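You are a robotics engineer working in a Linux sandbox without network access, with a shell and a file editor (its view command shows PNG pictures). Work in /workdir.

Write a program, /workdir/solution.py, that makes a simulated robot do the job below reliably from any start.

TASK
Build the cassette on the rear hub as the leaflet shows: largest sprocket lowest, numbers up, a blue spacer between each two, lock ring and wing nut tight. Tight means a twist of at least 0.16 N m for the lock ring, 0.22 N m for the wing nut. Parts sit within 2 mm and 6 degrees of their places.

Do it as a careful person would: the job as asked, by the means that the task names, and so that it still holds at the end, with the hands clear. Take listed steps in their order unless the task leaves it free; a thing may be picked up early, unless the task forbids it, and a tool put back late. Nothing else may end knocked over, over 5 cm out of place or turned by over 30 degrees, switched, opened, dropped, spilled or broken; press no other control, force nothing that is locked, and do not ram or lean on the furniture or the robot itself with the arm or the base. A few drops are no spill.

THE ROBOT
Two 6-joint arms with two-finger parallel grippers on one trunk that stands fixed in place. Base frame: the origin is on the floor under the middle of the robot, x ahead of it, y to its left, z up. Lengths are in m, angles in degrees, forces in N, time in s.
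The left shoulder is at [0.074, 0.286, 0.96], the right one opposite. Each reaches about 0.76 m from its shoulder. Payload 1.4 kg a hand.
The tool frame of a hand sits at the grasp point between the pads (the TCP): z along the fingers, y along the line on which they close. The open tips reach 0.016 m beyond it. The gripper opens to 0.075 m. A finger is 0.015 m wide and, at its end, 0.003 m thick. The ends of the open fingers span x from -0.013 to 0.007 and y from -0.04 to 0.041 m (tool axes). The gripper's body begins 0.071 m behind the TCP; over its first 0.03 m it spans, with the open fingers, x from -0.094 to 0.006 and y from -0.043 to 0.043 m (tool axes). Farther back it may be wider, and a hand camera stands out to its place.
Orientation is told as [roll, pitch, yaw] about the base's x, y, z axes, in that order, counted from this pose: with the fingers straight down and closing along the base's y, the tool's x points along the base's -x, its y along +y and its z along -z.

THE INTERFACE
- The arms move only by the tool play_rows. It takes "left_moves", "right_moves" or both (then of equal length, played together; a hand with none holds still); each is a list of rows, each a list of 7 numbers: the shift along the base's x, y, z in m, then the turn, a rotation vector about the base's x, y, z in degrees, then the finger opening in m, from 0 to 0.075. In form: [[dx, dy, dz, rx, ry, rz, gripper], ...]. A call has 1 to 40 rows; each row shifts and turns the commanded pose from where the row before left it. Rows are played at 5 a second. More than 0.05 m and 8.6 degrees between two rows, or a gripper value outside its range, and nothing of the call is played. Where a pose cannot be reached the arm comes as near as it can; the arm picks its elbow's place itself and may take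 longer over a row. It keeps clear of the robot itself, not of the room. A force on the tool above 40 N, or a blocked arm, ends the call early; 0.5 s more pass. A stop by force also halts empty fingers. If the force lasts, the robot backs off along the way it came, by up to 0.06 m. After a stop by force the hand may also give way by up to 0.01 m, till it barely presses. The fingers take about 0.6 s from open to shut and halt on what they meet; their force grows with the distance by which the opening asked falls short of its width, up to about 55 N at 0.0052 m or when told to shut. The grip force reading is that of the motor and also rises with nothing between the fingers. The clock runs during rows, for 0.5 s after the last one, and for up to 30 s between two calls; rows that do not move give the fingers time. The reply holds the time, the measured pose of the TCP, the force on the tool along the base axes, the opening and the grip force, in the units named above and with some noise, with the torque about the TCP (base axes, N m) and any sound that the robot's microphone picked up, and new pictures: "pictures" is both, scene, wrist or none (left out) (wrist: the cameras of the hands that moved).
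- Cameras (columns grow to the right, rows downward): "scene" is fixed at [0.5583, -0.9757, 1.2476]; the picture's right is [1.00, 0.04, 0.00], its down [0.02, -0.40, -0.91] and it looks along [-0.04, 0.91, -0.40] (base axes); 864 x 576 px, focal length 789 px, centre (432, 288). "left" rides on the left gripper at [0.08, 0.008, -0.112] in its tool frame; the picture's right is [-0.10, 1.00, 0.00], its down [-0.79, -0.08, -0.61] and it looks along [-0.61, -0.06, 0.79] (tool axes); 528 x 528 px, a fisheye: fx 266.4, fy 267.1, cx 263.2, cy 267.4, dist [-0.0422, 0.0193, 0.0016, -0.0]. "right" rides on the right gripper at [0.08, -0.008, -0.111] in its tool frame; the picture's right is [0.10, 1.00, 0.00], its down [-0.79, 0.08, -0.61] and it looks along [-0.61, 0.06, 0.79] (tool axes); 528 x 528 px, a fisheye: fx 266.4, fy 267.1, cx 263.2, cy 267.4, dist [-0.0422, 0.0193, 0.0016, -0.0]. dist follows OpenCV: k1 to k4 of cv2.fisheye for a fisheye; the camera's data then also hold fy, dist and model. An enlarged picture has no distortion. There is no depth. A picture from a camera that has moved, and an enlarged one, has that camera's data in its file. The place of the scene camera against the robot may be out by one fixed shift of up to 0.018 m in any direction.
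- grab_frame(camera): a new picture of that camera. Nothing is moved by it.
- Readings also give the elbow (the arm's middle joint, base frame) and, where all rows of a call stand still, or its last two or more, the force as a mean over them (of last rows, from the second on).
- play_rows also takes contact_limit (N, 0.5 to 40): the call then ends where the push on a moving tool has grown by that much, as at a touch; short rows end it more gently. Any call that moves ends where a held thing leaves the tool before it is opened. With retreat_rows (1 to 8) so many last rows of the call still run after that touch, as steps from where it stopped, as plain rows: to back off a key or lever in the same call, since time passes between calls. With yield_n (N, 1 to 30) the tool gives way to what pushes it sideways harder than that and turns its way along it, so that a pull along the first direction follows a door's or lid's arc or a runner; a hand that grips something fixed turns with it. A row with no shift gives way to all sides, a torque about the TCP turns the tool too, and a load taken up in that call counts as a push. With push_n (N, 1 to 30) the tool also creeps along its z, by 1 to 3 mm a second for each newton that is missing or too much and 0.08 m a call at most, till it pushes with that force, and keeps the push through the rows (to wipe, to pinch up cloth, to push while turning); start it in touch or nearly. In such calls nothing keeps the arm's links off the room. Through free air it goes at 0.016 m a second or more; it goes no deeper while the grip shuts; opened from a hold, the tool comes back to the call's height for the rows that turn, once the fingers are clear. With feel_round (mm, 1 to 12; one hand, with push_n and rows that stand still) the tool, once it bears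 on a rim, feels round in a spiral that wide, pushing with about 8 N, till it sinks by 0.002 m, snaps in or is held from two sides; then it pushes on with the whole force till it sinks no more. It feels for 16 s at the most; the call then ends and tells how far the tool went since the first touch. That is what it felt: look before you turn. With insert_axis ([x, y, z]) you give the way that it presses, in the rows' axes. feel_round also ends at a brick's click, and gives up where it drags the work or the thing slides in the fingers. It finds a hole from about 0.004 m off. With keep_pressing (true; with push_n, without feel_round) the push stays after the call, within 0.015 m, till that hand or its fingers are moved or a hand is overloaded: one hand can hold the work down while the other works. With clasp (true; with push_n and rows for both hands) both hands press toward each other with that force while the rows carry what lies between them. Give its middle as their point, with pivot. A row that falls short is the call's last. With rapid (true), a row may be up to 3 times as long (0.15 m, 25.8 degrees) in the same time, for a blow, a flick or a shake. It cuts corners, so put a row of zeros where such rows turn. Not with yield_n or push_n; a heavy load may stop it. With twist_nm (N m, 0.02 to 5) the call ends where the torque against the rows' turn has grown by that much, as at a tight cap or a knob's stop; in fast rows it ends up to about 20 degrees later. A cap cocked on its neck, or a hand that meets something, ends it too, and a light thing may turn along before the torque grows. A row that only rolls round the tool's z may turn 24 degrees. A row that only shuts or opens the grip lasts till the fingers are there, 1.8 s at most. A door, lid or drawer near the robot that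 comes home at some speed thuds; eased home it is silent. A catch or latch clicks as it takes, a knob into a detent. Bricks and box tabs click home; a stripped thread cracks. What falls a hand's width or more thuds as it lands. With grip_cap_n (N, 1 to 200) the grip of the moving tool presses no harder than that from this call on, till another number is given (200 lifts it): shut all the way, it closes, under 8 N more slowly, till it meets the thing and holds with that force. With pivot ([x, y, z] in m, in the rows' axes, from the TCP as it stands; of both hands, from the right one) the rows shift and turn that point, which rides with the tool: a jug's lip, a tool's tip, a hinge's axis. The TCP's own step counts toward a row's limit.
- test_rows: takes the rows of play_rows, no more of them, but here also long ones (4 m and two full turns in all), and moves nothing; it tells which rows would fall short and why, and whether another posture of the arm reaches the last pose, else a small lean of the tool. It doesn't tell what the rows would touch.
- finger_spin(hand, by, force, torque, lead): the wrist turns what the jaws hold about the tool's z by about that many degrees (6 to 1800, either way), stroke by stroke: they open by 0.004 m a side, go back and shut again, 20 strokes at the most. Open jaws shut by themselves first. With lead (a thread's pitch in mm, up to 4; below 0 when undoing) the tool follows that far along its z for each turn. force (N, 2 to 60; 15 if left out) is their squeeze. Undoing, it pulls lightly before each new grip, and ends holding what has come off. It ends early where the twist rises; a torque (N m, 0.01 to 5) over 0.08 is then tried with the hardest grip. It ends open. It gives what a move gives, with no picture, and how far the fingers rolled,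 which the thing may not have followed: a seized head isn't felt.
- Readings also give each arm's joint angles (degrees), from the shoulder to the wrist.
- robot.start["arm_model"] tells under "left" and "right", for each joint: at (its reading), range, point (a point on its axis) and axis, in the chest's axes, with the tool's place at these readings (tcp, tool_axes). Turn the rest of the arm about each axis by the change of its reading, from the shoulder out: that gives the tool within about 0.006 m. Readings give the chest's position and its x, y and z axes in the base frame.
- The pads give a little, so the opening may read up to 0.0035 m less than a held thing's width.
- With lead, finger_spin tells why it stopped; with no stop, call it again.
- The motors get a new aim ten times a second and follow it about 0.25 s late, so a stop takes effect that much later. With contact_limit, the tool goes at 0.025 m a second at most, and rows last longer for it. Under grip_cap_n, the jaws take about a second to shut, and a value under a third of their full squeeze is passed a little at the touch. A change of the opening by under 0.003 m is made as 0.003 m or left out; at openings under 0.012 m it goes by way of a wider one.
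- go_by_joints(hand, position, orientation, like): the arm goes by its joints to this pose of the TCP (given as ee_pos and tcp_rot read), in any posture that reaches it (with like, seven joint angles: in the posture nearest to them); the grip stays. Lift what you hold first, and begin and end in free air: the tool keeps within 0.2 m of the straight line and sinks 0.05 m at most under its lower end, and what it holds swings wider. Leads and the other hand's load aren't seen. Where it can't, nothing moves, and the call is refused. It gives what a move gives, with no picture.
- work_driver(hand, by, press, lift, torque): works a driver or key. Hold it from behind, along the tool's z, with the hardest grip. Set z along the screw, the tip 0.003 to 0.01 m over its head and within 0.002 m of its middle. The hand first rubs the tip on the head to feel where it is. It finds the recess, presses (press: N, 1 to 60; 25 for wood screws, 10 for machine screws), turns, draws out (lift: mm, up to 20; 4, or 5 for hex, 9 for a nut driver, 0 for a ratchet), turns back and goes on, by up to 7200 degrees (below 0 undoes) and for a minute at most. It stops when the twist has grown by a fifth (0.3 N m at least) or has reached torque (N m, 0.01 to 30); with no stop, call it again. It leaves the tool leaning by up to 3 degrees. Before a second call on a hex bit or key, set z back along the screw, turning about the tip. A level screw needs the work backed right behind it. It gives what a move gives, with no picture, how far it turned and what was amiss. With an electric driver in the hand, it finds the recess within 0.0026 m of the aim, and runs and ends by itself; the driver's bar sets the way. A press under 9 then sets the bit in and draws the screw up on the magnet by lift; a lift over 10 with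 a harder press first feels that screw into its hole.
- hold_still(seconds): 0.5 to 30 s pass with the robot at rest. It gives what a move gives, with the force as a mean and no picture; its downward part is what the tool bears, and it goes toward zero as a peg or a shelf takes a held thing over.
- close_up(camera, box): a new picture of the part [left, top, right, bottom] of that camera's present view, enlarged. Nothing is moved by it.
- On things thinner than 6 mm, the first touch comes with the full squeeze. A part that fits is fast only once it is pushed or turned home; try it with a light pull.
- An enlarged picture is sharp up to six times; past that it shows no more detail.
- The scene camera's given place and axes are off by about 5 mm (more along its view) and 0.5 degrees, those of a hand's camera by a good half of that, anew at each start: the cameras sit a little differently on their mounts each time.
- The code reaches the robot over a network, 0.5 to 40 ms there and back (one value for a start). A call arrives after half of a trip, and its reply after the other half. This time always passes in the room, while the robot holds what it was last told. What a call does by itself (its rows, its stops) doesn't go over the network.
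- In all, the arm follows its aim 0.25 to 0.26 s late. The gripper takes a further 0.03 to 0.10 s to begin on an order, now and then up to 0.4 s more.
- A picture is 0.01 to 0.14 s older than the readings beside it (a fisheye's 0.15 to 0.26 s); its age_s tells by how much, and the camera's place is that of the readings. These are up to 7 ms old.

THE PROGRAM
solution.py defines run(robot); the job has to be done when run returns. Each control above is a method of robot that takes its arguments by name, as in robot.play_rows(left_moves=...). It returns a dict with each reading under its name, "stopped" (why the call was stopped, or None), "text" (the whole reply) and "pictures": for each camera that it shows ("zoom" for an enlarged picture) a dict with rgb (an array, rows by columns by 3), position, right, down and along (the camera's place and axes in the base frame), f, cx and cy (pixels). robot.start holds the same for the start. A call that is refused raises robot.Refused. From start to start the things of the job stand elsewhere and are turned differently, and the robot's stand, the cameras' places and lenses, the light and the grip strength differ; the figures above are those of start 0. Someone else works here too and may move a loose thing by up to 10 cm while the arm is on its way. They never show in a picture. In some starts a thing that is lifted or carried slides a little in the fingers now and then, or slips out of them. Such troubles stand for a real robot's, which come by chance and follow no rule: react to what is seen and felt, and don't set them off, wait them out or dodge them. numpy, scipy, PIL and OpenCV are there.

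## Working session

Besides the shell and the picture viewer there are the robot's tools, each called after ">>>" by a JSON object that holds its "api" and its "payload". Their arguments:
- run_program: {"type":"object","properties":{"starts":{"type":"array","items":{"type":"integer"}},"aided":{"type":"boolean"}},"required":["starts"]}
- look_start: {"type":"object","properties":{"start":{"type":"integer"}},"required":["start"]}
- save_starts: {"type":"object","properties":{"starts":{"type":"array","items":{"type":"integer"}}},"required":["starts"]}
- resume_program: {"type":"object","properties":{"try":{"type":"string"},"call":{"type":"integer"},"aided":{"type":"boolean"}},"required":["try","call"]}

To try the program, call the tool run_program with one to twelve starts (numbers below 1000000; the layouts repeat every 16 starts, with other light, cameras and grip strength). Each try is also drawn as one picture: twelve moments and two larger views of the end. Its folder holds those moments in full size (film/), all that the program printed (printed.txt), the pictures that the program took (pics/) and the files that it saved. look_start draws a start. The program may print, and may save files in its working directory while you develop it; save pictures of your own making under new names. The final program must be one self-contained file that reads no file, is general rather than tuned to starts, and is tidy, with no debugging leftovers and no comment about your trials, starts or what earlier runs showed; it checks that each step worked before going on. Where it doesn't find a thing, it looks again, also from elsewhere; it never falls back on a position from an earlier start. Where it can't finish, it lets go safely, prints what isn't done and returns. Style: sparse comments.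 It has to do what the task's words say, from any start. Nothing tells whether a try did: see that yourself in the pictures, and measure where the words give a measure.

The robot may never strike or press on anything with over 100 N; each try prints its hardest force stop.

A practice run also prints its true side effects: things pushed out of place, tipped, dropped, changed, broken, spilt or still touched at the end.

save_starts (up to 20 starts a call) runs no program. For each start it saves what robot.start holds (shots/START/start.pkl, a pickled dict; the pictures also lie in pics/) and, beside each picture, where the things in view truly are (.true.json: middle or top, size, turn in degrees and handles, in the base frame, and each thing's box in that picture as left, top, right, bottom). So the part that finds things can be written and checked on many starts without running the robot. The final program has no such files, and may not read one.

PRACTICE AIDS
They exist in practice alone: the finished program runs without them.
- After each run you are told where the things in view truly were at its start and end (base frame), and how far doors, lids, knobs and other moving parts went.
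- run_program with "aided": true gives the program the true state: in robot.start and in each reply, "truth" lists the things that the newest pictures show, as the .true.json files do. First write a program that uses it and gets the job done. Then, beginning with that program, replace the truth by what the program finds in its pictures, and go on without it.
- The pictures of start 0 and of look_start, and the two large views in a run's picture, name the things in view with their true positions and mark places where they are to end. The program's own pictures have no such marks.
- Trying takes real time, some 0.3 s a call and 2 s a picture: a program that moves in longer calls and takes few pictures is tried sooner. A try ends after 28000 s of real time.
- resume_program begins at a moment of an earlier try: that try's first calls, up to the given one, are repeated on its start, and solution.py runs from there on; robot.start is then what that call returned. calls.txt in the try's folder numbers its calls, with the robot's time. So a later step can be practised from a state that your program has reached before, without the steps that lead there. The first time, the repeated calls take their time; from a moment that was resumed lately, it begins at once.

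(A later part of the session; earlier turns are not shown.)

```bash
cd /workdir && cat src/c_parts.py src/d_arm.py
```

```text
# ---------------------------------------------------------------- the parts

TOOTH = (0, 0.08, 0.16, 0.24, 0.32, 0.425, 0.5), (-3.85, -3.7, -3.25, -2.35, -0.7, 2.1, 2.25)
SPLINE = 40.0
Thread = collections.namedtuple("Thread", "start pitch tight")


def notched(count, width, radius, notch):
    """Radii of a circle with evenly spread notches, the first on the x axis."""
    return np.where(abs(radius * sin(wrap(ANGLES, 360 / count))) < width / 2, notch, radius)


def oblong(length, width):
    return 0.5 / np.maximum(abs(cos(ANGLES)) / length, abs(sin(ANGLES)) / width)


def blueness(rgb):
    return np.log((2 * rgb[..., 2] + 16) / (rgb[..., 0] + rgb[..., 1] + 16))


class Part:
    """Its frame lies in the middle of its underside.

    seat: its height on the hub (mm), from the top of the freehub. mouth: the height at which it begins to go on.
    period: the turn after which its outline repeats, 0 if it is round.
    stand: how far over the table it is laid out (mm).
    pose: where it lies, if that is known. place: its pose in the hub's frame, once it is fitted.
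    """

    fair_match = 0.36

    def __init__(self, name, bodies, seat, period=0.0, stand=21.0, colour=None, mouth=0.0, thread=None):
        self.name, self.shape, self.seat, self.period = name, Shape(bodies), seat * MM, period
        self.radius, self.height, self.stand, self.colour = bodies[0].radius, bodies[0].high, stand * MM, colour
        self.outline, self.repeat, self.mouth, self.thread = self.shape, period, mouth * MM, thread
        self.pose, self.place, self.disturbed = None, None, False
        rim = heading(np.arange(0, 360, 30)) * self.radius
        self.hull = np.vstack([rim, rim + Z * self.height] + [b.points for b in bodies if isinstance(b, Block)])
        self.middle = Z * self.hull[:, 2].max() / 2
        self.face = heading(np.arange(0, 360, 15)) * (bodies[0].bore.radius.max() + 1.4 * MM) + Z * self.height

    def turned(self, pose, doubt=180.0, apart=1.4 * MM):
        """The pose in each turn that needs trying when its own is known to within so many degrees."""
        half = min(doubt, self.period / 2)
        count = int(np.radians(half) * self.shape.radius / apart + 0.5)
        return [pose @ flat(0 * Z, k * half / (count + 0.5)) for k in range(-count, count + 1)]

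    def either_way_up(self, pose):
        return [pose]

    def nearest(self, pose, other):
        """Of the turns that leave it as it is, the one nearest to another pose."""
        off = (pose.inv @ other).yaw
        return pose @ flat(0 * Z, off - wrap(off, self.repeat) if self.repeat else off)

    def tipped(self, pose, rings, share=1.0):
        """The pose and, if the part has fallen, rings of ever more tilted ones."""
        pace = share * np.clip(np.degrees(8 * MM / self.radius), 7, 14)
        return [pose] + [pose.turned(k * pace * axis) for k in range(1, rings * self.disturbed + 1)
                         for axis in heading(np.arange(6 * k) * 60 / k)]

    def spots(self, view, point, count):
        """Where it may lie round a point of an overhead view: (match, guesses)."""
        guesses = [turn for pose in self.tipped(flat(point), 3 if self.radius > 0.025 else 4)
                   for turn in self.turned(pose, apart=2.5 * MM)]
        found, strict = [], 0.6 if self.disturbed else 1.0
        for match, pose in search(view, self.outline, guesses, 0.075, count=count + 2 * self.disturbed):
            apart = all(norm(pose.p - other.p) > self.radius / 2 for _, other in found)
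            if match > strict * self.fair_match and apart and self.has_colour(view, pose, strict / 2):
                found.append((match, pose))
        return [(match, [turn for tip in self.tipped(pose, 1, 0.5) for turn in self.turned(tip, apart=1.4 * MM / strict)])
                for match, pose in found[:count + 2]]

    def stands_out(self, view, pose):
        """Whether it has its look as it lies on the bench."""
        return self.has_colour(view, pose)

    def has_colour(self, view, pose, share=0.5):
        if self.colour is None:
            return True
        rgb = sample(view.rgb, view.project(pose @ self.face)[None])[0].astype(float)
        return np.mean(self.colour(*rgb.T)) > share

    def find(self, views, guesses, radius, tilt, others=()):
        """Its fit, when nothing sure is known of its turn."""
        return locate(views, self.outline, guesses, radius, (tilt, tilt, 8 if self.period else 0.01), others)


class Sprocket(Part):
    fair_match = 0.24

    def __init__(self, teeth, seat):
        pitch = 360 / teeth
        circle = 6.35 / sin(pitch / 2)
        rim = circle + np.interp(abs(wrap(ANGLES, pitch)) / pitch, *TOOTH)
        holes = [((circle - 13.25) * heading(a), 4.2) for a in range(10, 360, 40) if teeth > 20]
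        super().__init__(f"{teeth}-tooth sprocket", [Prism(0, 1.8, rim, notched(9, 4.4, 17.6, 16.3), holes)], seat, pitch)
        self.teeth, self.outline, self.repeat = teeth, Shape([Prism(0, 1.8, rim)]), 360 / np.gcd(teeth, 9)

    @property
    def railed(self):
        """Whether it lies on rails whose corners reach its rim."""
        return 16 <= self.teeth <= 21 and not self.disturbed

    def find(self, views, guesses, radius, tilt, others=()):
        """Fits the teeth, then tries each of them for the one at which the splines begin."""
        pose = super().find(views, guesses, radius, tilt, others).pose
        turns = [pose @ flat(0 * Z, k * self.period) for k in range(self.teeth // np.gcd(self.teeth, 9))]
        pose = max(turns, key=lambda turn: agreement(views[0], self.shape, turn, others))
        return Fit(views, self.shape, pose, [2 * MM] * 3 + [tilt, tilt, 2], others, spans=(3, 2))


class Tall(Part):
    """A part that may have fallen over. tone: 1 if it is bluer than the wood, -1 if yellower."""

    def __init__(self, name, bodies, seat, period, stand, tone, mouth, thread=None):
        super().__init__(name, bodies, seat, period, stand, mouth=mouth, thread=thread)
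        self.tone = tone

    def either_way_up(self, pose):
        return [pose] if self.period else [pose, pose @ Pose(self.height * Z, rot(180 * X))]

    def postures(self, point):
        middle = Pose(-self.middle)
        tips = [(45, 0), (68, 0), (90, 0), (90, 17), (90, -17), (112, 0)] if self.period else [(90, 0)]
        return self.turned(flat(point) @ middle, apart=2.5 * MM) + [
            flat(point, yaw) @ Pose(R=rot(X * tip) @ rot(Z * roll)) @ middle
            for tip, roll in tips for yaw in range(0, 360 if self.period else 180, 15)]

    def spots(self, view, point, count):
        tone = blueness(cv2.GaussianBlur(view.smooth, (0, 0), 1))
        wood = tone[(view.smooth[..., 0] > view.smooth[..., 1]) & (tone < -0.25)]
        odd = (tone - np.median(np.r_[wood, 0])) * self.tone > 0.22
        odd = cv2.morphologyEx(odd.astype(np.uint8), cv2.MORPH_OPEN, np.ones((4, 4)))
        _, _, boxes, middles = cv2.connectedComponentsWithStats(cv2.dilate(odd, np.ones((5, 5))))
        size, found = view.pixel_size(point), []
        for box, middle in zip(boxes[1:], middles[1:]):
            off = (middle - view.project(point)) * [size, -size]
            fill = box[4] * size ** 2 / (self.shape.radius * 2 * self.hull[:, 2].max())
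            if abs(off).max() < 0.075 and 0.25 < fill < 2 and box[2:4].max() * size < 2 * self.shape.radius + 0.025:
                found.append((0.2 - abs(off).max(), self.postures(point + np.r_[off, 0.01])))
        return found

    def stands_out(self, view, pose):
        inside = pose @ (np.vstack([0.7 * self.radius * RING + Z * self.height * share for share in (0.3, 0.7)]))
        around = pose @ self.middle + (self.shape.radius + 0.01) * heading(np.arange(0, 360, 15))
        inside, around = (np.median(blueness(sample(view.smooth, view.project(p)[None]))) for p in (inside, around))
        return (inside - around) * self.tone > 0.2

    def find(self, views, guesses, radius, tilt, others=()):
        slack = (12, 12, 12 if self.period else 0.01)
        return locate(views, self.shape, guesses, radius, slack, others, tries=6)


def all_parts():
    parts = [Part("spoke guard", [Prism(0, 2, 68.5, 17.6)], -38)]
    for k, teeth in enumerate((32, 28, 24, 21, 18, 16, 14, 12)):
        if k:
            parts.append(Part("spacer", [Prism(0, 3, 21.0, 17.6, step=0.7, bevel=0.5)], 4.73 * k - 38.95, stand=23,
                              colour=lambda r, g, b: b > 0.95 * r))
        parts.append(Sprocket(teeth, 4.73 * k - 36))
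    ring = [Prism(0, 8.9, 20.2 + 0.42 * cos(30 * ANGLES), 10.45, step=0.7), Prism(-4.2, 0, 14.0, 10.45, levels=(0,))]
    wing = zip((7.7, 20.85, 22.35, 24.6, 24, 21.8, 16.65, 14.7, 7.7), (2.1, 8.8, 10.65, 19.6, 21.7, 22.9, 22.95, 22, 11.3))
    wing = np.array([(r, y, z) for r, z in wing for y in (-1.76, 1.76)])
    nut = [Prism(0, 12, 9.3, 5.5, step=0.5, bevel=0.2), Block(wing), Block(wing * [-1, 1, 1])]
    return parts + [
        Part("lock ring", ring, 1.3, 12, stand=13, colour=lambda r, g, b: r - g > 2 * (g - b) + 15, mouth=5.5,
             thread=Thread(5.5 * MM, 1.05 * MM, 0.16)),
        Tall("sleeve", [Prism(0, 25.6, 8.4, 5.5, step=0.5, bevel=0.25)], -8.5, 0, stand=3, tone=-1, mouth=28.5),
        Part("washer", [Prism(0, 2, 10.9, 5.45, step=0.5, bevel=0.3)], 17, stand=22, mouth=28.5),
        Tall("wing nut", nut, 19, 180, stand=9, tone=1, mouth=28.5, thread=Thread(25.2 * MM, 1.0 * MM, 0.22))]


AXLE_TOP, HUB_HEIGHT = 0.0285, 0.15
AXLE = [Prism(-8, 26.2, 4.93, levels=()), Prism(26.2, 28.5, 4.05, step=0.4, levels=(1,))]
FREEHUB = [Prism(-38, -1.5, notched(9, 5.7, 17.4, 15.0), step=0.7), Prism(-38, -12, 16.0, levels=(0,)),
           Prism(-12, 0, 16.0, 13.6, levels=(1,), bevel=0.45)]
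SPOKES = [(24.5 * heading(a), 1.25) for a in np.arange(16) * 22.5]
FLANGE = [Prism(-43.6, -38, 21.03), Prism(-46.9, -43.6, 29.05, holes=SPOKES)]
BARREL = [Prism(-98, -46.8, 17.0, levels=()), Prism(-130, -101.3, 19.0, levels=())]
FOOT = Prism(-150, -130, oblong(130, 100), step=3, levels=(1,), bevel=0.5)
LOWER = [Prism(-101.3, -98, 29.05, holes=SPOKES), FOOT]
HUB_POSTS = MM * np.array([(0, 0, 5, 0, 28), (0, 0, 17.5, -38, 0), (0, 0, 30, -130, -38)] + [
    (x, y, 18, -150, -130) for x in (-50, -25, 0, 25, 50) for y in (-35, -12, 12, 35)])
HEAD = np.vstack([0.02 * RING - 0.03 * Z, AXLE_TOP * Z])
RIBS = Shape(FREEHUB[:1], [*AXLE, *FREEHUB[1:], *FLANGE])


def green_feet(view, point):
    """Green oblongs in an overhead view that may be the hub's foot: (misfit, pose of the hub)."""
    red, green, blue = view.smooth.transpose(2, 0, 1)
    mask = ((green > 1.12 * red + 2) & (green > blue)).astype(np.uint8)
    size, found = view.pixel_size(point), []
    for outline in cv2.findContours(mask, cv2.RETR_EXTERNAL, cv2.CHAIN_APPROX_SIMPLE)[0]:
        middle, sides, angle = cv2.minAreaRect(outline)
        misfit = norm(np.sort(sides) * size - [0.10, 0.13])
        if misfit < 0.05:
            at = point + np.r_[(middle - view.project(point)) * [size, -size], -FOOT.high]
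            found.append((misfit, flat(at, -angle)))
    return found


# ---------------------------------------------------------------- the hand, in tool axes

TIP = [(4.5, 0, 16), (-5, 0, 16), (4.5, 2.9, 16), (-5, 2.9, 16), (5, 0, -4), (-21.5, 0, -4), (5, 7.3, -4), (-21.5, 4, -4)]
ROOT = [(5, 0, -3), (-20, 0, -3), (5, 7.2, -3), (-20, 4, -3), (6, 0, -66), (-74, 0, -66), (6, 25, -66), (-74, 10, -66)]
TIPS, ROOTS = ({s: Block(np.array(corners) * [1, s, 1], 0.3) for s in (1, -1)} for corners in (TIP, ROOT))
PALM = [Block(itertools.product((-94, 6), (-43, 43), (-101, -60)), 3),
        Block([(-44 + 32 * cos(a), 32 * sin(a), z) for a in range(0, 360, 45) for z in (-200, -101)], 3)]
CAMERA = [Block(itertools.product((76, 100), (-14, 14), (-136, -109)), 3),
          Block(itertools.product((-12, 76), (-5, 5), (-130, -120)), 3)]
CORNER = np.array([6.8, 0.0, 16.2]) * MM


def hand_shape(width):
    tips, roots = ([Placed(blocks[s], Pose(Y * s * width / 2)) for s in (1, -1)] for blocks in (TIPS, ROOTS))
    return Shape(tips, roots + PALM)


def hand_points(width):
    fingers = [blocks[s].points + Y * s * width / 2 for blocks in (TIPS, ROOTS) for s in (1, -1)]
    return np.vstack(fingers + [block.points for block in PALM + CAMERA])


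# ---------------------------------------------------------------- an arm and its camera

OPEN = 0.075
ZEROED = inverse(0 * Z, Pose([0.35, 0, -0.2], DOWN))[0]


def between(a, b, t):
    return Pose(a.p + t * (b.p - a.p), rot(t * rotvec(b.R @ a.R.T)) @ a.R)


def step(a, b):
    return np.r_[b.p - a.p, rotvec(b.R @ a.R.T)]


class Arm:
    """Poses are those of the TCP, corrected by how far the wrist's joints stand from their readings."""

    def __init__(self, robot, name):
        start = robot.start
        self.robot, self.name, self.lens = robot, name, start["pictures"][name]
        self.base = start["chest position"] + np.array([0.06, 0.3 * SIDE[name], 0]) @ start["chest axes"]
        self.offset, self.zero, self.tilt_info, self.tilt_sum = np.zeros(6), np.zeros(3), np.zeros((3, 3)), np.zeros(3)
        self.note(start)
        self.opening, self.still, self.aim, self.load = min(self.width, OPEN), True, self.read, np.zeros((0, 3))
        self.mount = self.given_mount = self.read.inv @ camera_pose(self.lens)
        self.mount_score = 0.3

    def note(self, reply):
        roll, pitch, yaw = reply[self.name + "_tcp_rot"]
        self.read = Pose(reply[self.name + "_ee_pos"], rot(Z * yaw) @ rot(Y * pitch) @ rot(X * roll) @ DOWN)
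        self.width, self.stopped, self.text = reply[self.name + "_width"], reply["stopped"], reply["text"]
        self.force, self.torque = (np.array(reply[f"{self.name}_wrist_{k}"]) for k in ("force", "torque"))

    def joints(self, pose):
        return inverse(self.base, pose)[0]

    def reach(self, pose):
        return inverse(self.base, pose, self.offset)

    def reachable(self, pose):
        """The pose, leant as little as it takes for the arm to get there."""
        axis = heading(azimuth(pose.p - self.base) - 90)
        leant = (pose.turned(sense * angle * axis) for angle in np.arange(0, 45, 0.5) for sense in (1, -1))
        return next((other for other in leant if self.reach(other)[1] > 1.5), pose)

    def corrected(self, pose, sign=1):
        """The true pose for a reading, or with sign -1 the reading for a true pose."""
        pose = pose.shifted(self.zero * (sign < 0))
        q = self.joints(pose)
        pose = forward(self.base, q + sign * self.offset)[0] @ forward(self.base, q)[0].inv @ pose
        return pose.shifted(-self.zero * (sign > 0))

    @property
    def pose(self):
        return self.corrected(self.read)

    @property
    def target(self):
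        """Where it was last sent: where it would be if nothing held it back."""
        return self.corrected(self.aim)

    def play(self, rows, **options):
        rows, self.still = [[*map(float, row), float(self.opening)] for row in rows], False
        for k in range(0, len(rows), 40):
            try:
                self.note(self.robot.play_rows(**{self.name + "_moves": rows[k:k + 40]}, **options))
            except self.robot.Refused as refusal:
                self.stopped = str(refusal)
            if self.stopped:
                self.aim = self.read
                if "twist_nm" not in options and "grip_cap_n" not in options:
                    raise Failed(self.stopped)
                return False
        return True

    def follow(self, path, pace=1.0, **options):
        """Goes along close-lying poses, gently at both ends."""
        path = [self.aim] + [self.corrected(self.reachable(pose), -1) for pose in path]
        self.aim = path[-1]
        steps = np.array([step(a, b) for a, b in zip(path, path[1:])])
        cost = np.maximum(np.linalg.norm(steps[:, :3], axis=1) / 0.032, np.linalg.norm(steps[:, 3:], axis=1) / 5.5)
        run = np.r_[0, np.cumsum(cost / pace + 1e-9)]
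        t = np.linspace(0, 1, int(np.ceil(run[-1])) + 1)
        at = np.interp(run[-1] * (t - 0.4 * sin(360 * t) / (2 * np.pi)), run, np.arange(len(path)))
        poses = [between(path[int(k)], path[min(int(k) + 1, len(path) - 1)], k % 1) for k in at]
        return self.play([step(a, b) for a, b in zip(poses, poses[1:])], **options)

    def glide(self, goal, pace=0.5, **options):
        return self.follow([goal], pace, **options)

    def trace(self, path, **options):
        """Takes one row for each pose."""
        path = [self.aim] + [self.corrected(self.reachable(pose), -1) for pose in path]
        self.aim = path[-1]
        return self.play([step(a, b) for a, b in zip(path, path[1:])], **options)

    def strayed(self, distance, angle):
        miss = step(self.read, self.aim)
        return norm(miss[:3]) > distance or norm(miss[3:]) > angle

    def rest_aim(self):
        """Rows that fall short, or a push, leave the arm elsewhere than it was sent."""
        if self.strayed(8 * MM, 4):
            self.rest()
            self.aim = self.read

    def rest(self):
        for _ in range(4):
            if self.still:
                return
            before = self.read
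            self.play(np.zeros((1, 6)))
            self.still = norm(self.read.p - before.p) < 0.25 * MM

    def settle(self, goal, across=1.5 * MM, along=2.0 * MM, tries=5, patience=2):
        """Makes up for sag; each try begins with a small hop, which frees the joints."""
        goal = self.reachable(goal)
        if norm(goal.p - self.target.p) > 5 * MM or norm(step(self.target, goal)[3:]) > 3:
            self.glide(goal)
        if self.strayed(0.03, 8):
            log('STRAYED', step(self.read, self.aim) * [1000, 1000, 1000, 1, 1, 1], self.text[:300])
            self.rest_aim()
            self.glide(goal)
        self.aim = self.corrected(goal, -1)
        q = self.joints(self.aim)
        hop = self.joints(self.aim.shifted(5 * MM * Z)) - q
        hop = np.where(abs(hop) < 0.6, np.copysign([0.3, 0.3, 0.6, 0.6, 0.6, 0.6], hop), hop)
        path = [forward(self.base, q + share * hop)[0] for share in (0, 1, 1, 0.6, 0.3, 0.1, 0, 0)]
        rows = np.array([step(a, b) for a, b in zip(path, path[1:])])
        added, far = np.zeros(6), np.inf
        for k in range(tries + 1):
            miss = step(self.read, self.aim)
            if norm(miss[:2]) < across and abs(miss[2]) < along and norm(miss[3:]) < 0.8:
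                return True
            if self.strayed(0.03, 8):
                raise Failed(f"the {self.name} arm is held up")
            if k >= patience and norm(miss[:3]) > max(3.5 * MM, 0.75 * far):  # something holds it back
                self.play([-added / 2] * 2)
                break
            if k < tries:
                far, miss = norm(miss[:3]), miss * (0.6 if k else 0.9)
                added += miss
                self.play(rows + np.eye(len(rows))[:, :1] * miss)
                log('      settle', k, step(self.read, self.aim) * [1000, 1000, 1000, 1, 1, 1])
        return False

    def sink(self, depth):
        """Goes down in small steps; tells whether it got that deep without coming to stand on something."""
        goal, lag = self.read.p[2] - depth, self.read.p[2] - self.aim.p[2]
        while self.read.p[2] > goal + 0.5 * MM:
            if self.read.p[2] - self.aim.p[2] > lag + 10 * MM:
                self.trace([self.target.shifted(5 * MM * Z)])
                return False
            self.trace([self.target.shifted(-Z * np.clip(self.read.p[2] - goal, 1.2 * MM, 2.5 * MM))])
        self.trace([self.target.shifted(1.5 * MM * Z)])  # or it creeps on
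        return True

    def grip(self, opening, force=200):
        self.opening = float(np.clip(opening, 0, OPEN))
        for _ in range(2):
            if self.play(np.zeros((2, 6)), grip_cap_n=force):
                return

    def release(self, opening):
        self.grip(opening)
        self.load = np.zeros((0, 3))

    def view(self, picture):
        self.read = camera_pose(picture) @ self.given_mount.inv
        return View(picture, self.pose @ self.mount)

    def close_up(self, points, margin):
        """An enlarged picture of these points with a margin round them."""
        self.rest()
        wide, points = View(self.lens, self.pose @ self.mount), np.atleast_2d(points)
        px, middle = wide.project(points), (points.min(0) + points.max(0)) / 2
        half = max(44, np.ptp(px, axis=0).max() / 2 + margin / wide.pixel_size(middle))
        half = int(np.clip(half * (unit(middle - wide.pose.p) @ wide.pose.R[:, 2]), 25, 130))
        middle = np.clip(np.rint((px.min(0) + px.max(0)) / 2), half, np.array(wide.rgb.shape[1::-1]) - half)
        box = [int(v) for v in (*(middle - half), *(middle + half))]
        return self.view(self.robot.close_up(camera=self.name, box=box)["pictures"]["zoom"])

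    def blind(self):
        """What its hand hides."""
        return hand_shape(self.width), self.pose

    def calibrate(self):
        """Finds out from the fingertips how the camera sits on the hand."""
        self.grip(0.04)
        view = self.close_up(self.pose @ np.array([[0.005, 0.024, 0.008], [0.005, -0.024, 0.008]]), 0.01)
        shape, pose = self.blind()
        start = search(view, shape, [pose], 0.009)[0][1]
        fit = Fit([view], shape, pose, [0.005] * 3 + [0.02] * 3, spans=(5, 3, 2, 2), start=start)
        if fit.score > self.mount_score:
            self.mount, self.mount_score = fit.pose.inv @ view.pose, fit.score
        self.grip(OPEN)

    def learn_tilt(self, thing, doubt):
        """Takes a thing seen from the present pose as level, to within so many degrees."""
        q, pose = self.joints(self.pose), self.pose
        axes = np.array([rotvec(forward(self.base, q + d)[0].R @ pose.R.T) for d in np.eye(6)[3:]]).T[:2]
        turn = rotvec(swing(thing.R[:, 2], Z))[:2] + axes @ self.offset[3:]
        self.tilt_info = 0.85 * self.tilt_info + axes.T @ axes / doubt ** 2
        self.tilt_sum = 0.85 * self.tilt_sum + axes.T @ turn / doubt ** 2
        self.offset[3:] = np.linalg.solve(self.tilt_info + np.eye(3) / 2.0 ** 2, self.tilt_sum)
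        self.zero = forward(self.base, ZEROED + self.offset)[0].p - forward(self.base, ZEROED)[0].p
        return self.pose @ pose.inv @ thing
```

```bash
cd /workdir && cat src/g_hold.py src/h_job.py
```

```text
# ---------------------------------------------------------------- ways to hold a part

TIP_WIDTH, PAD = 11.8 * MM, np.array([0.5, 0, 11.5]) * MM


class Hold:
    """tool: the tool's pose in the part's frame. width: of what lies between the pads.

    under: how far the fingers reach below the part.
    """

    def __init__(self, tool, width, force=25, clear=7 * MM, under=None):
        self.tool, self.width, self.force, self.opening = tool, width, force, min(OPEN, width + 2 * clear)
        self.under, self.by_faces = under or -(tool @ CORNER)[2], under is not None


def leaning(turn, lean, at, depth):
    """A tool pose with a level closing line, whose pads pass through a point and reach so deep under it."""
    slope = max(sin(lean) / cos(lean), 1e-3)
    back = depth * slope
    front = min(depth / slope, TIP_WIDTH / cos(lean) - back)
    R = attitude(turn, lean)
    return Pose(at - heading(turn) * (front - back) / 2 - depth * Z - R @ CORNER, R)


def is_wide(part):
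    return part.radius > OPEN / 2


def cross_hold(part, turn, lean, dip=0.0):
    """Across the part, from above; dip is how far the fingertips may reach below it."""
    width, R = 2 * part.radius, attitude(turn, lean)
    if part.name == "sleeve":
        return Hold(Pose(19 * MM * Z - R @ PAD, R), width)
    if part.name == "wing nut":
        height, width = (18.5 * MM, 2 * part.shape.radius) if turn % 180 else (9 * MM, width)
        return Hold(Pose(height * Z - R @ PAD, R), width, 200)
    if part.name == "lock ring":
        return Hold(leaning(turn, lean, 6 * MM * Z, 3.5 * MM), width - 1.5 * MM)
    return Hold(leaning(turn, lean, MM * Z, MM + dip), width * (cos(10) if isinstance(part, Sprocket) else 1))


def bore_hold(part, side, lean, dip):
    """With the right-hand finger in the bore and the other one at the rim."""
    inner, outer = (16.2 * MM, part.radius * cos(10)) if isinstance(part, Sprocket) else (17.6 * MM, part.radius)
    return Hold(leaning(side - 90, lean, heading(side) * (inner + outer) / 2 + MM * Z, MM + dip), outer - inner, 25, 5 * MM)


def face_hold(part, turn):
    """By the two faces, from the side."""
    depth = min(0.022, part.radius - 0.025)
    at = Z * part.height / 2 - heading(turn) * (part.radius - depth + CORNER[2])
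    return Hold(Pose(at, attitude(turn, 90, 90)), part.height, 200, 5.5 * MM, 12 * MM)


def laid_low(part, pose, hold):
    """The hold for a part that lies on its side: both fingertips down at the bench."""
    tool, axis = pose @ hold.tool, pose.R[:, 2]
    tool = tool.turned(axis * wrap(atan(-tool.R[2, 1], np.cross(axis, tool.R[:, 1])[2]), 180), pose.p)
    gap = (tool @ (np.array(TIP) * MM))[:, 2].min() - (pose @ part.hull)[:, 2].min() - (0 if part.period else 2.5 * MM)
    return Hold(pose.inv @ tool @ Pose(Z * gap / max(-tool.R[2, 2], 0.5)), hold.width, hold.force, 9 * MM)


def holds_from_above(part, pose, lean, dip):
    if isinstance(part, Tall) and pose.tilt > 60:
        return [laid_low(part, pose, cross_hold(part, turn, lean)) for turn in (90, 270)]
    if not isinstance(part, Sprocket):
        turns = (90, 270) if part.period == 180 else range(0, 360, 10)
        return [bore_hold(part, turn, lean, dip) if is_wide(part) else cross_hold(part, turn, lean, dip) for turn in turns]
    sides = [side for side in range(0, 360, 20) if not part.railed or abs(abs(wrap(side, 180)) - 43) > 10]
    if is_wide(part):
        return [bore_hold(part, side, lean, dip) for side in sides if side % SPLINE == 0]
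    return [cross_hold(part, side - 90, lean, dip) for side in sides]


def strain(arm, pose):
    q, spare = arm.reach(pose)
    return max(0, 18 - spare) * 2 + 0.15 * abs(q[4]) + 0.04 * abs(q[5]) if spare > 5 else np.inf


def easiest(arm, room, choices, dislike=lambda poses: 0):
    """Of (poses, opening, label), the clear one that strains the arm least: (strain, label)."""
    rated = [(max(strain(arm, pose) for pose in choice[0]) + dislike(choice[0]), choice) for choice in choices]
    for cost, (poses, opening, label) in sorted(rated, key=lambda r: r[0]):
        if cost < np.inf and all(room.fits(arm, pose, opening)[1] > 2 * MM for pose in poses):
            return cost, label
    return np.inf, None


# ---------------------------------------------------------------- fetching a part

ABOVE = 0.045


class Carrier(Bench):
    """The arms disagree by millimetres, so each keeps its own pose of the hub: its site."""

    def __init__(self, robot):
        super().__init__(robot)
        self.arm = self.part = self.hold = self.held = self.source = self.last_seen = None
        self.yaw, self.slant, self.clearings, self.tried = 0.0, 0.0, [], []

    @property
    def site(self):
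        return self.sites.get(self.arm.name, self.hub)

    def floor(self, radius):
        """The height of the topmost fitted part that reaches beyond a radius."""
        return max((p.seat + p.height for p in self.built if p.radius > radius), default=-1.0)

    def at_hub(self, pose):
        return norm(pose.p[:2] - self.hub.p[:2]) < 0.03

    def dip(self):
        """How far the fingertips are to reach below the part."""
        part = self.part
        dip = 0.0 if part.height > 5 * MM else 4.5 * MM if is_wide(part) else 1.8 * MM if -8 * MM < part.seat < 0 else 3 * MM
        room = part.pose.p[2] - self.hub.p[2] - self.floor(part.radius) - 2.5 * MM
        return np.clip(room, 0, dip) if self.at_hub(part.pose) else dip

    def dislike(self, arm, poses):
        """Counts against a grasp each one that failed with the fingers in the same places, or the hand turned the same way."""
        tool, cost = poses[0], 0
        for other, before in self.tried:
            cost += 25 * (abs(tool.R[:, 1] @ before.R[:, 1]) > cos(35) and norm((tool @ PAD - before @ PAD)[:2]) < 0.02)
            cost += 40 * (arm is other and norm(step(tool, before)[3:]) < 11)
        return cost

    def best_grasp(self, pose, onward, senses=(1,)):
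        """The easiest way to take the part at a pose and go on with it: (arm, pose, hold, how), or None."""
        part, dip, best = self.part, self.dip(), (np.inf, None)
        leans = range(64, 93, 4) if pose.tilt > 60 else range(28 if is_wide(part) or part.period == 180 else 16, 77, 4)
        for lean, arm in itertools.product(leans, self.arms.values()):
            if lean < best[0]:
                room = self.room(arm, part, alone=True)
                if not self.at_hub(pose):
                    room.table = (pose @ part.hull)[:, 2].min() - dip - 3 * MM
                grasps = [([way @ hold.tool, (way @ hold.tool).shifted(ABOVE * Z)], hold.opening, (way, hold))
                          for way in part.either_way_up(pose) for sense in senses
                          for hold in holds_from_above(part, way, sense * lean, dip)]
                cost, grasp = easiest(arm, room, grasps, functools.partial(self.dislike, arm))
                if grasp:
                    more, how = onward(arm, *grasp)
                    best = min(best, (lean + max(cost, more), (arm, *grasp, how)), key=lambda b: b[0])
        return best[1]

    def onto_hub(self, arm, _, hold):
        """The strain of holding the part over the hub, and its turn and slant there."""
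        part = self.part
        turns = np.arange(0, 360, SPLINE if isinstance(part, Sprocket) else 10)
        for slant in (0,) if part.mouth or hold.by_faces else range(0, 25, 6):
            tool = Pose(R=rot(-slant * hold.tool.R[:, 1])) @ hold.tool
            choices = [([self.hub @ flat(z * Z, yaw) @ tool for z in (ABOVE, part.mouth + 6 * MM)], hold.opening, yaw)
                       for yaw in turns]
            cost, yaw = easiest(arm, Room(self.table, [], []), choices)
            if cost < np.inf:
                return cost + slant + (25 if slant and not is_wide(part) else 0), (yaw, slant)
        return np.inf, None

    def plan(self):
        """Chooses arm and hold for bringing the part to the hub; tells whether there are any."""
        grasp = self.best_grasp(self.part.pose, self.onto_hub)
        if grasp:
            self.arm, self.part.pose, self.hold, (self.yaw, self.slant) = grasp
        return grasp is not None

    def free_places(self):
        """Where parts have stood, and a few clear places between the arms."""
        posts, places = self.room(self.arms["left"], alone=True).posts, [at[:2] for at in self.clearings]
        for y, x in itertools.product((0, 0.03, -0.03, 0.06, -0.06, 0.09, 0.12), np.arange(0.26, 0.45, 0.03)):
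            if (cdist([(x, y)], posts[:, :2]) - posts[:, 2]).min() > 0.035 and all(norm(at - (x, y)) > 0.05 for at in places):
                places.append(np.array([x, y]))
        return places[:5]

    def move_within_reach(self):
        """Puts the part down again, turned or elsewhere, so that an arm can bring it to the hub; tells if it could."""
        part, senses = self.part, (1, -1) if isinstance(self.part, Tall) else (1,)
        if self.best_grasp(part.pose, lambda *_: (0, None), senses) is None:
            return False
        middle = (part.pose @ part.middle)[:2]
        for turn, place in itertools.product((0, 50, -50, 100, -100, 150, -150), [middle] + self.free_places()):
            move = flat(np.r_[place, 0], turn) @ Pose(np.r_[-middle, 0])

            def onward(arm, pose, hold):
                tool = move @ pose @ hold.tool
                return easiest(arm, self.room(arm, part, alone=True), [([tool, tool.shifted(ABOVE * Z)], hold.opening, 0)])

            grasp = self.best_grasp(move @ part.pose, self.onto_hub) and self.best_grasp(part.pose, onward, senses)
            if grasp:
                self.arm, part.pose, self.hold, _ = grasp
                self.pick()
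                self.put_down(move @ self.source)
                return True
        return False

    def find_again(self):
        """Finds the part from above the place where it was seen."""
        arm, part = self.arm, self.part
        view = arm.close_up(part.pose @ part.hull, 0.035)
        for radius, tilt in ((0.016, 3), (0.035, 10)):
            fit = part.find([view], part.turned(part.pose, 15), radius, tilt, [arm.blind()])
            if fit.score > GOOD and part.has_colour(view, fit.pose):
                twins = [p for p in self.to_do if p.name == part.name and p.pose is not None]
                min(twins, key=lambda p: norm(p.pose.p - fit.pose.p)).pose = part.pose
                part.pose = part.nearest(fit.pose, part.pose)
                return
        if not part.disturbed:  # its board may have been moved
            for other in self.to_do[1:]:
                other.pose = None
        self.lose_sight()
        raise Failed(f"the {part.name} is not where it was")

    def lose_sight(self):
        part = self.part
        self.last_seen, part.pose, part.disturbed = part.pose.p, None, True

    def look_closely(self):
        """Finds the part between the fingers; gives the tool's pose for taking it."""
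        arm, part = self.arm, self.part
        view = arm.close_up(part.pose @ part.hull, 8 * MM)
        slack = (4, 4, 4) if isinstance(part, Tall) else (2, 2, 2)
        fit = locate([view], part.shape, [part.pose], 6 * MM, np.where([1, 1, part.period], slack, 0.01), [arm.blind()])
        log('close', '%.2f' % fit.score, brief(part.pose.inv @ fit.pose))
        if fit.score < GOOD:
            raise Failed(f"the {part.name} has moved")
        part.pose = fit.pose
        return self.grasp()

    def grasp(self):
        part = self.part
        if isinstance(part, Tall) and part.pose.tilt > 60:
            self.hold = laid_low(part, part.pose, self.hold)
        return part.pose @ self.hold.tool

    def close_in(self):
        """Brings the open fingers down round the part, as deep as the hold asks or what it lies on allows."""
        arm, part, hover = self.arm, self.part, self.dip() + 4 * MM
        arm.glide(self.grasp().shifted((hover + 0.01) * Z))
        tool = self.look_closely()
        for _ in range(3):
            arm.settle(tool.shifted(hover * Z), 1.3 * MM, 2 * MM)
            tool = self.look_closely()
            if norm((tool.p - arm.pose.p)[:2]) < 1.8 * MM:
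                break
        to_bench = part.period == 180 and part.pose.tilt > 60
        free = arm.sink(arm.pose.p[2] - tool.p[2] + 6 * MM * to_bench)
        log('  sank', free, step(tool, arm.pose) * [1e3, 1e3, 1e3, 1, 1, 1])
        if not free and arm.pose.p[2] - tool.p[2] > hover:
            raise Failed(f"something keeps the fingers from the {part.name}")

    def pick(self):
        arm, part = self.arm, self.part
        arm.grip(self.hold.opening)
        self.go(arm, (part.pose @ self.hold.tool).shifted(ABOVE * Z))
        self.find_again()
        on_stand = part.height < 5 * MM and not part.disturbed
        if on_stand and part.pose.tilt < 6:
            part.pose = arm.learn_tilt(part.pose, 0.04 / part.radius)
        self.tried.append((arm, self.grasp()))
        self.close_in()
        if isinstance(part, Tall):
            arm.grip(0, 6)
        arm.grip(0, self.hold.force)
        self.source, self.held = part.pose, arm.pose.inv @ part.pose
        log('  w %.1f of %.1f' % (arm.width * 1000, self.hold.width * 1000))
        if abs(arm.width + 1.5 * MM - self.hold.width) > 3.5 * MM:
            raise Failed(f"the fingers missed the {part.name}")
        if on_stand:
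            self.stands.append(np.array([*part.pose.p[:2], part.radius, 0, part.pose.p[2]]))
        elif not part.disturbed:
            self.clearings.append(part.pose @ part.middle)
        self.lose_sight()
        arm.load = self.held @ part.hull
        arm.glide((self.source @ self.hold.tool).shifted(ABOVE * Z), 0.3)
        self.see_held(arm.close_up(arm.pose @ arm.load, 8 * MM), [])

    def put_down(self, pose):
        """Sets the held part down at a pose."""
        arm, part, tool = self.arm, self.part, pose @ self.held.inv
        self.go(arm, tool.shifted(ABOVE * Z))
        arm.settle(tool.shifted(9 * MM * Z), 1.0 * MM, 2 * MM)
        arm.sink(arm.pose.p[2] - tool.p[2] + 9 * MM)
        part.pose, self.tried = arm.pose @ self.held, []
        arm.release(self.hold.opening)
        arm.glide(tool.shifted(ABOVE * Z))

    def see_held(self, view, others):
        """Finds how the part sits in the fingers."""
        arm, part = self.arm, self.part
        guess, slack, others = arm.pose @ self.held, (4, 4, 2 if part.period else 0.01), [arm.blind(), *others]
        fit = locate([view], part.shape, [guess], 4 * MM, slack, others)
        if fit.score < 0.6:
            swung = [guess.turned(a * arm.pose.R[:, 1], arm.pose @ PAD) for a in range(-15, 16, 3)]
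            fit = max(fit, locate([view], part.shape, swung, 6 * MM, slack, others, tries=8), key=lambda fit: fit.score)
        log('  held', '%.2f' % fit.score, brief(guess.inv @ fit.pose), 'w %.1f' % (arm.width * 1000), 'corner', (fit.pose.inv @ arm.pose @ CORNER) * 1000)
        if fit.score < 0.4:
            raise Failed(f"the {part.name} is not in the fingers")
        self.held = arm.pose.inv @ fit.pose

    def tool_for(self, pose):
        """The tool's pose that brings the held part to a pose in the hub's frame."""
        return self.site @ pose @ self.held.inv

    def see_site(self, view, radius, pose):
        """Finds the hub with the working hand's camera, past the part at this pose."""
        arm, slack = self.arm, 2 if radius > 8 * MM else 0.5
        fit = locate([view], self.stack(), [self.site], radius, [slack] * 3, [arm.blind(), (self.part.shape, pose)], tries=5)
        log('  site', '%.2f' % fit.score, brief(self.site.inv @ fit.pose))
        if fit.score < 0.3:
            raise Failed("the hub is not where it was")
        self.sites[arm.name] = arm.learn_tilt(fit.pose, 0.6) if slack > 1 and fit.score > 0.6 else fit.pose

    def sight(self, radius=5 * MM):
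        """The held part's pose in the hub's frame."""
        arm = self.arm
        arm.rest()
        view = arm.close_up(np.vstack([arm.pose @ arm.load, self.site @ HEAD]), radius)
        self.see_held(view, [(self.stack(), self.site)])
        self.see_site(view, radius, arm.pose @ self.held)
        log('    at', brief(self.site.inv @ arm.pose @ self.held), arm.force)
        return self.site.inv @ arm.pose @ self.held

    def at(self, height):
        pose = flat(height * Z, self.yaw)
        return pose @ Pose(R=rot(-self.slant * self.hold.tool.R[:, 1])) if self.slant else pose

    def bring(self):
        self.go(self.arm, self.tool_for(self.at(ABOVE)))
        self.sight(0.012 if self.arm.name in self.sites else 0.03)
```

```bash
cd /workdir && cat src/i_fit.py src/k_screw.py src/m_build.py
```

```text
# ---------------------------------------------------------------- putting a part on the hub

def ramp(first, *legs):
    """Rows of numbers that run from one set to the next; a leg ends with its count of rows."""
    rows = [first]
    for *values, count in legs:
        rows += list(np.linspace(rows[-1], values, count + 1)[1:])
    return rows[1:]


class Fitter(Carrier):
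    def pushing(self, pose, force):
        """Where to send the tool so that the part, held back at a pose, pushes with a force; both in the hub's frame."""
        return bent(self.arm.base, self.tool_for(pose), self.site.R @ force, self.site @ pose.p)

    def hook(self, out, tilt, bias):
        """Dips one side of the bore past the mouth, draws it out against the wall there and levels it."""
        def tool(back, height, share, pull, press):
            pose = self.at(self.part.mouth + height * MM).shifted(bias - back * MM * out)
            return self.pushing(pose.turned(share * tilt * np.cross(out, Z)), pull * out - press * Z)

        self.arm.settle(tool(4, 6, 1, 0, 0), 1.2 * MM, 3 * MM, 3)
        self.arm.trace([tool(*row) for row in ramp(
            (4, 5, 1, 0, 0), (4, 0, 1, 0, 0, 2), (4, 0, 1, 0, 2, 3), (0, 0, 1, 0, 2, 3), (0, 0, 1, 2.5, 2, 3),
            (0, -1, 0.4, 2.5, 2, 4), (0, -2, 0, 1.5, 2, 3), (0, -4, 0, 0, 2, 4))])

    def press(self, height):
        """Presses the part down from a height, rocking it a little."""
        self.arm.trace([self.pushing(self.at(height).turned(rock * axis), -force * Z) for force, rock, axis in
                        [(2, 0, X), (3, 0, X)] + [(4, 1.2, axis) for axis in RING] + [(4, 0, X), (2, 0, X)]])

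    def slide_on(self, sight, out, begun=False):
        """Gets the held part's bore over the mouth, unless it is there, and lowers it as far as the fingers have room."""
        arm, part, bias = self.arm, self.part, np.zeros(3)
        under = self.hold.under if self.hold.by_faces else -(self.held.inv @ CORNER)[2]
        lowest = max(part.thread.start if part.thread else part.seat, self.floor(part.radius + MM) + under)
        deep, most = max(part.mouth - 2.5 * MM, lowest + 1.3 * MM), 3.5 if lowest > part.mouth - 4 * MM else 9

        def is_on(pose):
            return pose.p[2] < deep and pose.tilt < 5 or pose.p[2] < part.mouth - 5 * MM

        if not begun:
            arm.glide(self.tool_for(self.at(part.mouth + 0.011)))
            sight()
        for attempt in range(10):
            if attempt or not begun:
                self.hook(out, min(most + 1.5 * (attempt % 2), 7 + 2 * (attempt % 3)), bias)
            found = sight()
            if not is_on(found) and found.p[2] < part.mouth + (0.7 * MM if norm(found.p[:2]) < 1.2 * MM else -MM):
                self.press(found.p[2])
                found = sight()
            if is_on(found):
                arm.glide(self.tool_for(self.at(lowest + MM)), 0.3)
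                arm.settle(arm.target, 3 * MM, 2 * MM, 3)
                return
            log('  MISS', attempt)
            bias = np.clip(0.7 * bias - 0.5 * found.p * [1, 1, 0], -2.5 * MM, 2.5 * MM)
            arm.glide(self.tool_for(self.at(part.mouth + 8 * MM)), 0.15)
        raise Failed(f"the {part.name} does not go on")

    def set_on(self):
        """Lowers a threaded part level onto its thread."""
        arm, part = self.arm, self.part
        for attempt in range(6):
            arm.glide(self.tool_for(self.at(part.mouth + 8 * MM)))
            for _ in range(4):
                if norm(self.sight().p[:2]) < 0.8 * MM:
                    break
                arm.settle(self.tool_for(self.at(part.mouth + 5 * MM)), 0.7 * MM, 2 * MM, 3)
            arm.trace([self.pushing(self.at(part.mouth + height * MM), -press * Z)
                       for height, press in ramp((4, 0), (0, 0, 3), (0, 2.5, 4), (0, 1, 2))])
            found = self.sight()
            if found.p[2] < part.mouth + 1.3 * MM and norm(found.p[:2]) < 1.5 * MM:
                return
            log('  MISS', attempt)
        raise Failed(f"the {part.name} does not go on")

    def let_go(self):
        arm = self.arm
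        arm.release(self.hold.opening)
        arm.glide(arm.target.shifted(Z * (self.tool_for(self.at(ABOVE + 0.01)).p[2] - arm.target.p[2])), 0.4)

    def observe(self, guesses, radius, turned=False):
        """The part's pose in the hub's frame, as the left camera sees it from its post, or None."""
        eye, arm, part, stack = self.arms["left"], self.arms["right"], self.part, self.stack()
        arm.rest()
        hub = self.watch()
        view = eye.close_up(hub @ np.vstack([HEAD, guesses[0] @ part.hull]), 0.01)
        hands = [eye.blind(), (hand_shape(arm.width), hub @ self.sites.get("right", self.hub).inv @ arm.pose)]
        guesses, others = [hub @ guess for guess in guesses], [*hands, (stack, hub)]
        toothed = isinstance(part, Sprocket)
        fit = None if turned and toothed else locate([view], part.shape, guesses, radius, (4, 4, 4), others, tries=5)
        if toothed and (turned or fit.score < 0.8):
            starts = [turn for guess in (guesses if turned else [fit.pose]) for turn in part.turned(guess, apart=2.5 * MM)]
            other = part.find([view], starts, radius, 4, others)
            other.pose = part.nearest(other.pose, guesses[0])
            fit = other if turned or other.score > fit.score + 0.06 else fit
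        under = locate([view], stack, [hub], 4 * MM, (0.01, 0.01, 0.3), [*hands, (part.shape, fit.pose)], rise=0.002 * MM)
        log('  eye', '%.2f %.2f' % (fit.score, under.score), brief(under.pose.inv @ fit.pose), 'hub', (hub.inv @ under.pose).p * 1000, arm.force)
        return under.pose.inv @ fit.pose if fit.score > GOOD and part.has_colour(view, fit.pose) else None

    def on_axis(self, pose, camera=None):
        """The pose slid toward the hub's axis along the line of sight, as far as that may be out."""
        eye = self.arms["left"]
        ray = unit(pose.p - (self.hub_by_readings.inv @ (eye.read @ eye.mount).p if camera is None else camera))
        return pose.shifted(ray * np.clip(-(pose.p[:2] @ ray[:2]) / (ray[:2] @ ray[:2]), -4 * MM, 4 * MM))


# ---------------------------------------------------------------- threads

class Screwer(Plater):
    def plan_strokes(self):
        """The arm and lean for the longest strokes, and how the hand points at their ends, in the hub's frame."""
        part, best = self.part, (0,)
        for arm, lean in itertools.product(self.arms.values(), range(10, 61, 5)):
            ahead, tool, half = azimuth(self.hub.p - arm.base) - self.hub.yaw, cross_hold(part, 0, lean).tool, 0
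            while half < 95 and all(arm.reach(self.hub @ flat(part.thread.start * Z, ahead + way * (half + 5)) @ tool)[1] > 4
                                    for way in (1, -1)):
                half += 5
            gain = 2 * half if part.period < 180 else 90 * ((2 * half - 5) // 90) + half / 5
            if gain > 30:
                best = max(best, (gain - lean / 2 + 30, arm, lean, ahead + half, ahead - half), key=lambda b: b[0])
        if not best[0]:
            raise Failed(f"no arm can turn the {part.name}")
        return best[1:]

    def see_on_thread(self, pose, radius):
        """Looks between the open fingers at the part on its thread; gives its pose in the hub's frame."""
        arm, part = self.arm, self.part
        view = arm.close_up(self.site @ np.vstack([HEAD, pose @ part.hull]), radius)
        self.see_site(view, radius, self.site @ pose)
        guesses = [self.site @ turn for turn in part.turned(pose, 25)]
        fit = locate([view], part.shape, guesses, 3 * MM, (2, 2, 5), [arm.blind(), (self.stack(), self.site)])
        found = self.on_axis(self.site.inv @ part.nearest(fit.pose, self.site @ pose), self.site.inv @ view.pose.p)
        log('  thread', '%.2f' % fit.score, brief(found))
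        if fit.score < 0.4 or not self.is_on_thread(found):
            raise Failed(f"the {part.name} is not on its thread")
        return flat(found.p[2] * Z, found.yaw)

    def is_on_thread(self, pose):
        return norm(pose.p[:2]) < 1.8 * MM and pose.tilt < 5 and pose.p[2] < self.part.thread.start + 1.2 * MM

    def twist(self, pose, angle, rate, limit):
        """Turns the gripped part clockwise; gives how far the fingers went, and whether the twist stopped them."""
        arm, before = self.arm, self.arm.read
        path = [self.site @ flat(pose.p - a / 360 * self.part.thread.pitch * Z, pose.yaw - a) @ self.hold.tool
                for a in np.linspace(0, angle, int(angle / rate) + 2)[1:]]
        arm.trace(path, twist_nm=limit)
        turned = -wrap((flat(0 * Z) @ Pose(R=arm.read.R @ before.R.T)).yaw + angle / 2) + angle / 2
        log('  twist', '%.0f of %.0f' % (turned, angle), arm.stopped, arm.force, arm.torque, 'w %.1f' % (arm.width * 1000))
        return turned, "torque" in (arm.stopped or "")

    def screw(self, pose):
        """Runs the part down its thread stroke by stroke and tightens it; gives its pose in the hub's frame."""
        part, (_, pitch, tight) = self.part, self.part.thread
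        self.arm, lean, first, last = self.plan_strokes()
        arm, opening, stops, pointing = self.arm, 2 * part.shape.radius + 0.016, 0, None
        log('STROKES', arm.name, lean, first - last)

        def tool(turn, grip=0):
            return self.site @ flat(pose.p, turn - grip) @ cross_hold(part, grip, lean).tool

        arm.grip(opening)
        self.loose = [self.hub @ pose @ part.hull]
        self.go(arm, tool(first).shifted(0.03 * Z))
        self.loose = []
        pose = self.see_on_thread(pose, 0.012 if arm.name in self.sites else 0.03)
        arm.glide(tool(first))
        for _ in range(60):
            start = first - (first - pose.yaw) % 90 if part.period == 180 else first
            if stops:
                start = start - 90 if start - 90 > last + 30 else start
            grip = int(round(start - pose.yaw)) % 360 if part.period == 180 else 0
            arm.follow([tool(turn, grip) for turn in np.linspace(pointing or first, start, 12)])
            pose = self.see_on_thread(pose, 5 * MM)
            pose = pose if part.period == 180 else flat(pose.p, start)
            self.hold = cross_hold(part, grip, lean)
            arm.settle(self.site @ pose @ self.hold.tool, 1.3 * MM, 1.8 * MM, 3)
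            arm.grip(0, 45 if stops else 22)
            angle = start - last
            turned, stopped = self.twist(pose, angle, 1.5, tight + 0.14) if stops else self.twist(pose, angle, 7, 0.15)
            arm.grip(opening)
            pointing, pose = start - turned, flat(pose.p - turned / 360 * pitch * Z, pose.yaw - turned)
            stops = stops + 1 if stopped else 0
            if stops > 2 and pose.p[2] < part.seat + 1.2 * MM:
                arm.glide(arm.target.shifted(ABOVE * Z))
                return pose
        raise Failed(f"the {part.name} does not get tight")


# ---------------------------------------------------------------- the job

class Builder(Screwer):
    """delivered: whether the part has been on its way to the hub. expected: its pose there."""

    delivered, expected = False, None

    def fetch(self):
        """Takes the part from where it lies and lets it go on the hub; gives the pose that it should have there."""
        part = self.part
        for self.give in (0, 6 * MM, 14 * MM):
            if self.plan():
                break
            if self.move_within_reach():
                return None
        else:
            self.lose_sight()
            raise Stuck(f"no arm can bring the {part.name} to the hub")
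        log('=====', part.name, self.arm.name, 'lean %.0f' % np.degrees(np.arccos(-self.hold.tool.R[2, 2])), 'yaw', self.yaw, 'slant', self.slant)
        self.pick()
        self.delivered = True
        self.bring()
        if is_wide(part) or self.slant:
            return self.hang()
        if part.name == "lock ring":
            self.set_on()
        else:
            self.slide_on(self.sight, unit(self.site.R.T @ (self.site.p - self.arm.base) * [1, 1, 0]))
        self.let_go()
        return self.at(part.thread.start if part.thread else part.seat)

    def places_to_look(self):
        """Sets of poses that the part may have on the hub, the likeliest first."""
        part = self.part
        if self.expected:
            yield [self.expected]
        if part.thread:
            yield [turn for z in (part.seat, part.thread.start) for turn in part.turned(flat(z * Z), apart=2.5 * MM)]
        for first, last in ((-50, 50), (50, 180), (180, 310)) if not part.mouth else ():
            side, tilts = self.plan_side(), np.arange(4, min(self.hanging(0).tilt + 13, 53), 5)
            yield [self.hanging(side + turn, tilt) for tilt in tilts[::-1] for turn in np.arange(first, last, 260 / tilt)]
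        yield [flat(z * Z, self.yaw).turned(10 * axis) for z in np.linspace(part.seat, part.mouth, 5) for axis in (0 * Z, *RING)]

    def inspect(self):
        """The part's pose in the hub's frame, or None if it is not on the hub."""
        for guesses in self.places_to_look():
            found = self.observe(guesses, 7 * MM, turned=True)
            if found and self.on_axis(found).p[2] > self.part.seat - 2 * MM:
                return found
        return None

    def search_bench(self):
        near, self.last_seen = self.last_seen, None
        self.survey([part for part in self.to_do if part.pose is None], near)

    def advance(self):
        """Takes the next step with the part; tells whether it is in its place."""
        part = self.part
        if part.pose is not None:
            self.expected = self.fetch()
            return False
        found = self.inspect() if self.delivered else None
        if found is None:
            log('NOT ON HUB')
            self.search_bench()
            return False
        centred = self.on_axis(found)
        log('SEAT', part.name, brief(centred.shifted(-part.seat * Z)))
        if part.thread and self.is_on_thread(centred):
            centred = self.screw(flat(centred.p[2] * Z, centred.yaw))
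        elif part.thread or abs(centred.p[2] - part.seat) > 1.3 * MM or centred.tilt > 3.5:
            self.expected = found
            if is_wide(part):
                self.lay_on(found)
                self.expected = self.at(part.seat)
            else:
                part.pose = self.hub @ found
            return False
        part.place = flat(part.seat * Z, centred.yaw)
        return True

    def free_hand(self):
        """Lets go of whatever is held, where that does no harm, and draws back."""
        arm = self.arm
        if arm is None:
            return
        arm.rest_aim()
        if len(arm.load):
            self.last_seen = arm.pose.p
        if len(arm.load) and self.hold.by_faces:
            return self.draw_out()
        if len(arm.load) and arm.width > self.hold.width - 8 * MM:
            at = self.site.inv @ arm.pose @ self.held
            if at.p[2] > AXLE_TOP + 5 * MM or norm(at.p[:2]) > 0.02:
                return self.put_down(self.source)
        arm.release(max(arm.opening, self.hold.opening))
        arm.glide(arm.target.shifted(ABOVE * Z), 0.3)

    def mount(self, part):
        self.part, self.expected, self.delivered, self.tried, failures, clear = part, None, False, [], 0, True
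        for _ in range(30):
            try:
                if not clear:
                    self.free_hand()
                    if self.delivered:
                        self.check_hub()
                    clear = True
                if self.advance():
                    self.built.append(part)
                    return
            except Failed as trouble:
                log('TROUBLE', trouble)
                failures, clear = failures + trouble.weight, False
                if failures > 11:
                    raise
        raise Failed(f"the {part.name} does not stay in its place")

    def stand_back(self):
        for move in (self.free_hand, *[functools.partial(self.park, arm) for arm in self.arms.values()]):
            try:
                move()
            except Failed as trouble:
                print("Cannot stand back:", trouble)


def run(robot):
    builder = Builder(robot)
    try:
        builder.survey(builder.parts)
        for part in builder.parts:
            builder.mount(part)
        print("The cassette is built.")
    except Exception as trouble:
        print(f"Stopped: {trouble}. Not done:", ", ".join(part.name for part in builder.to_do))
    builder.stand_back()
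```

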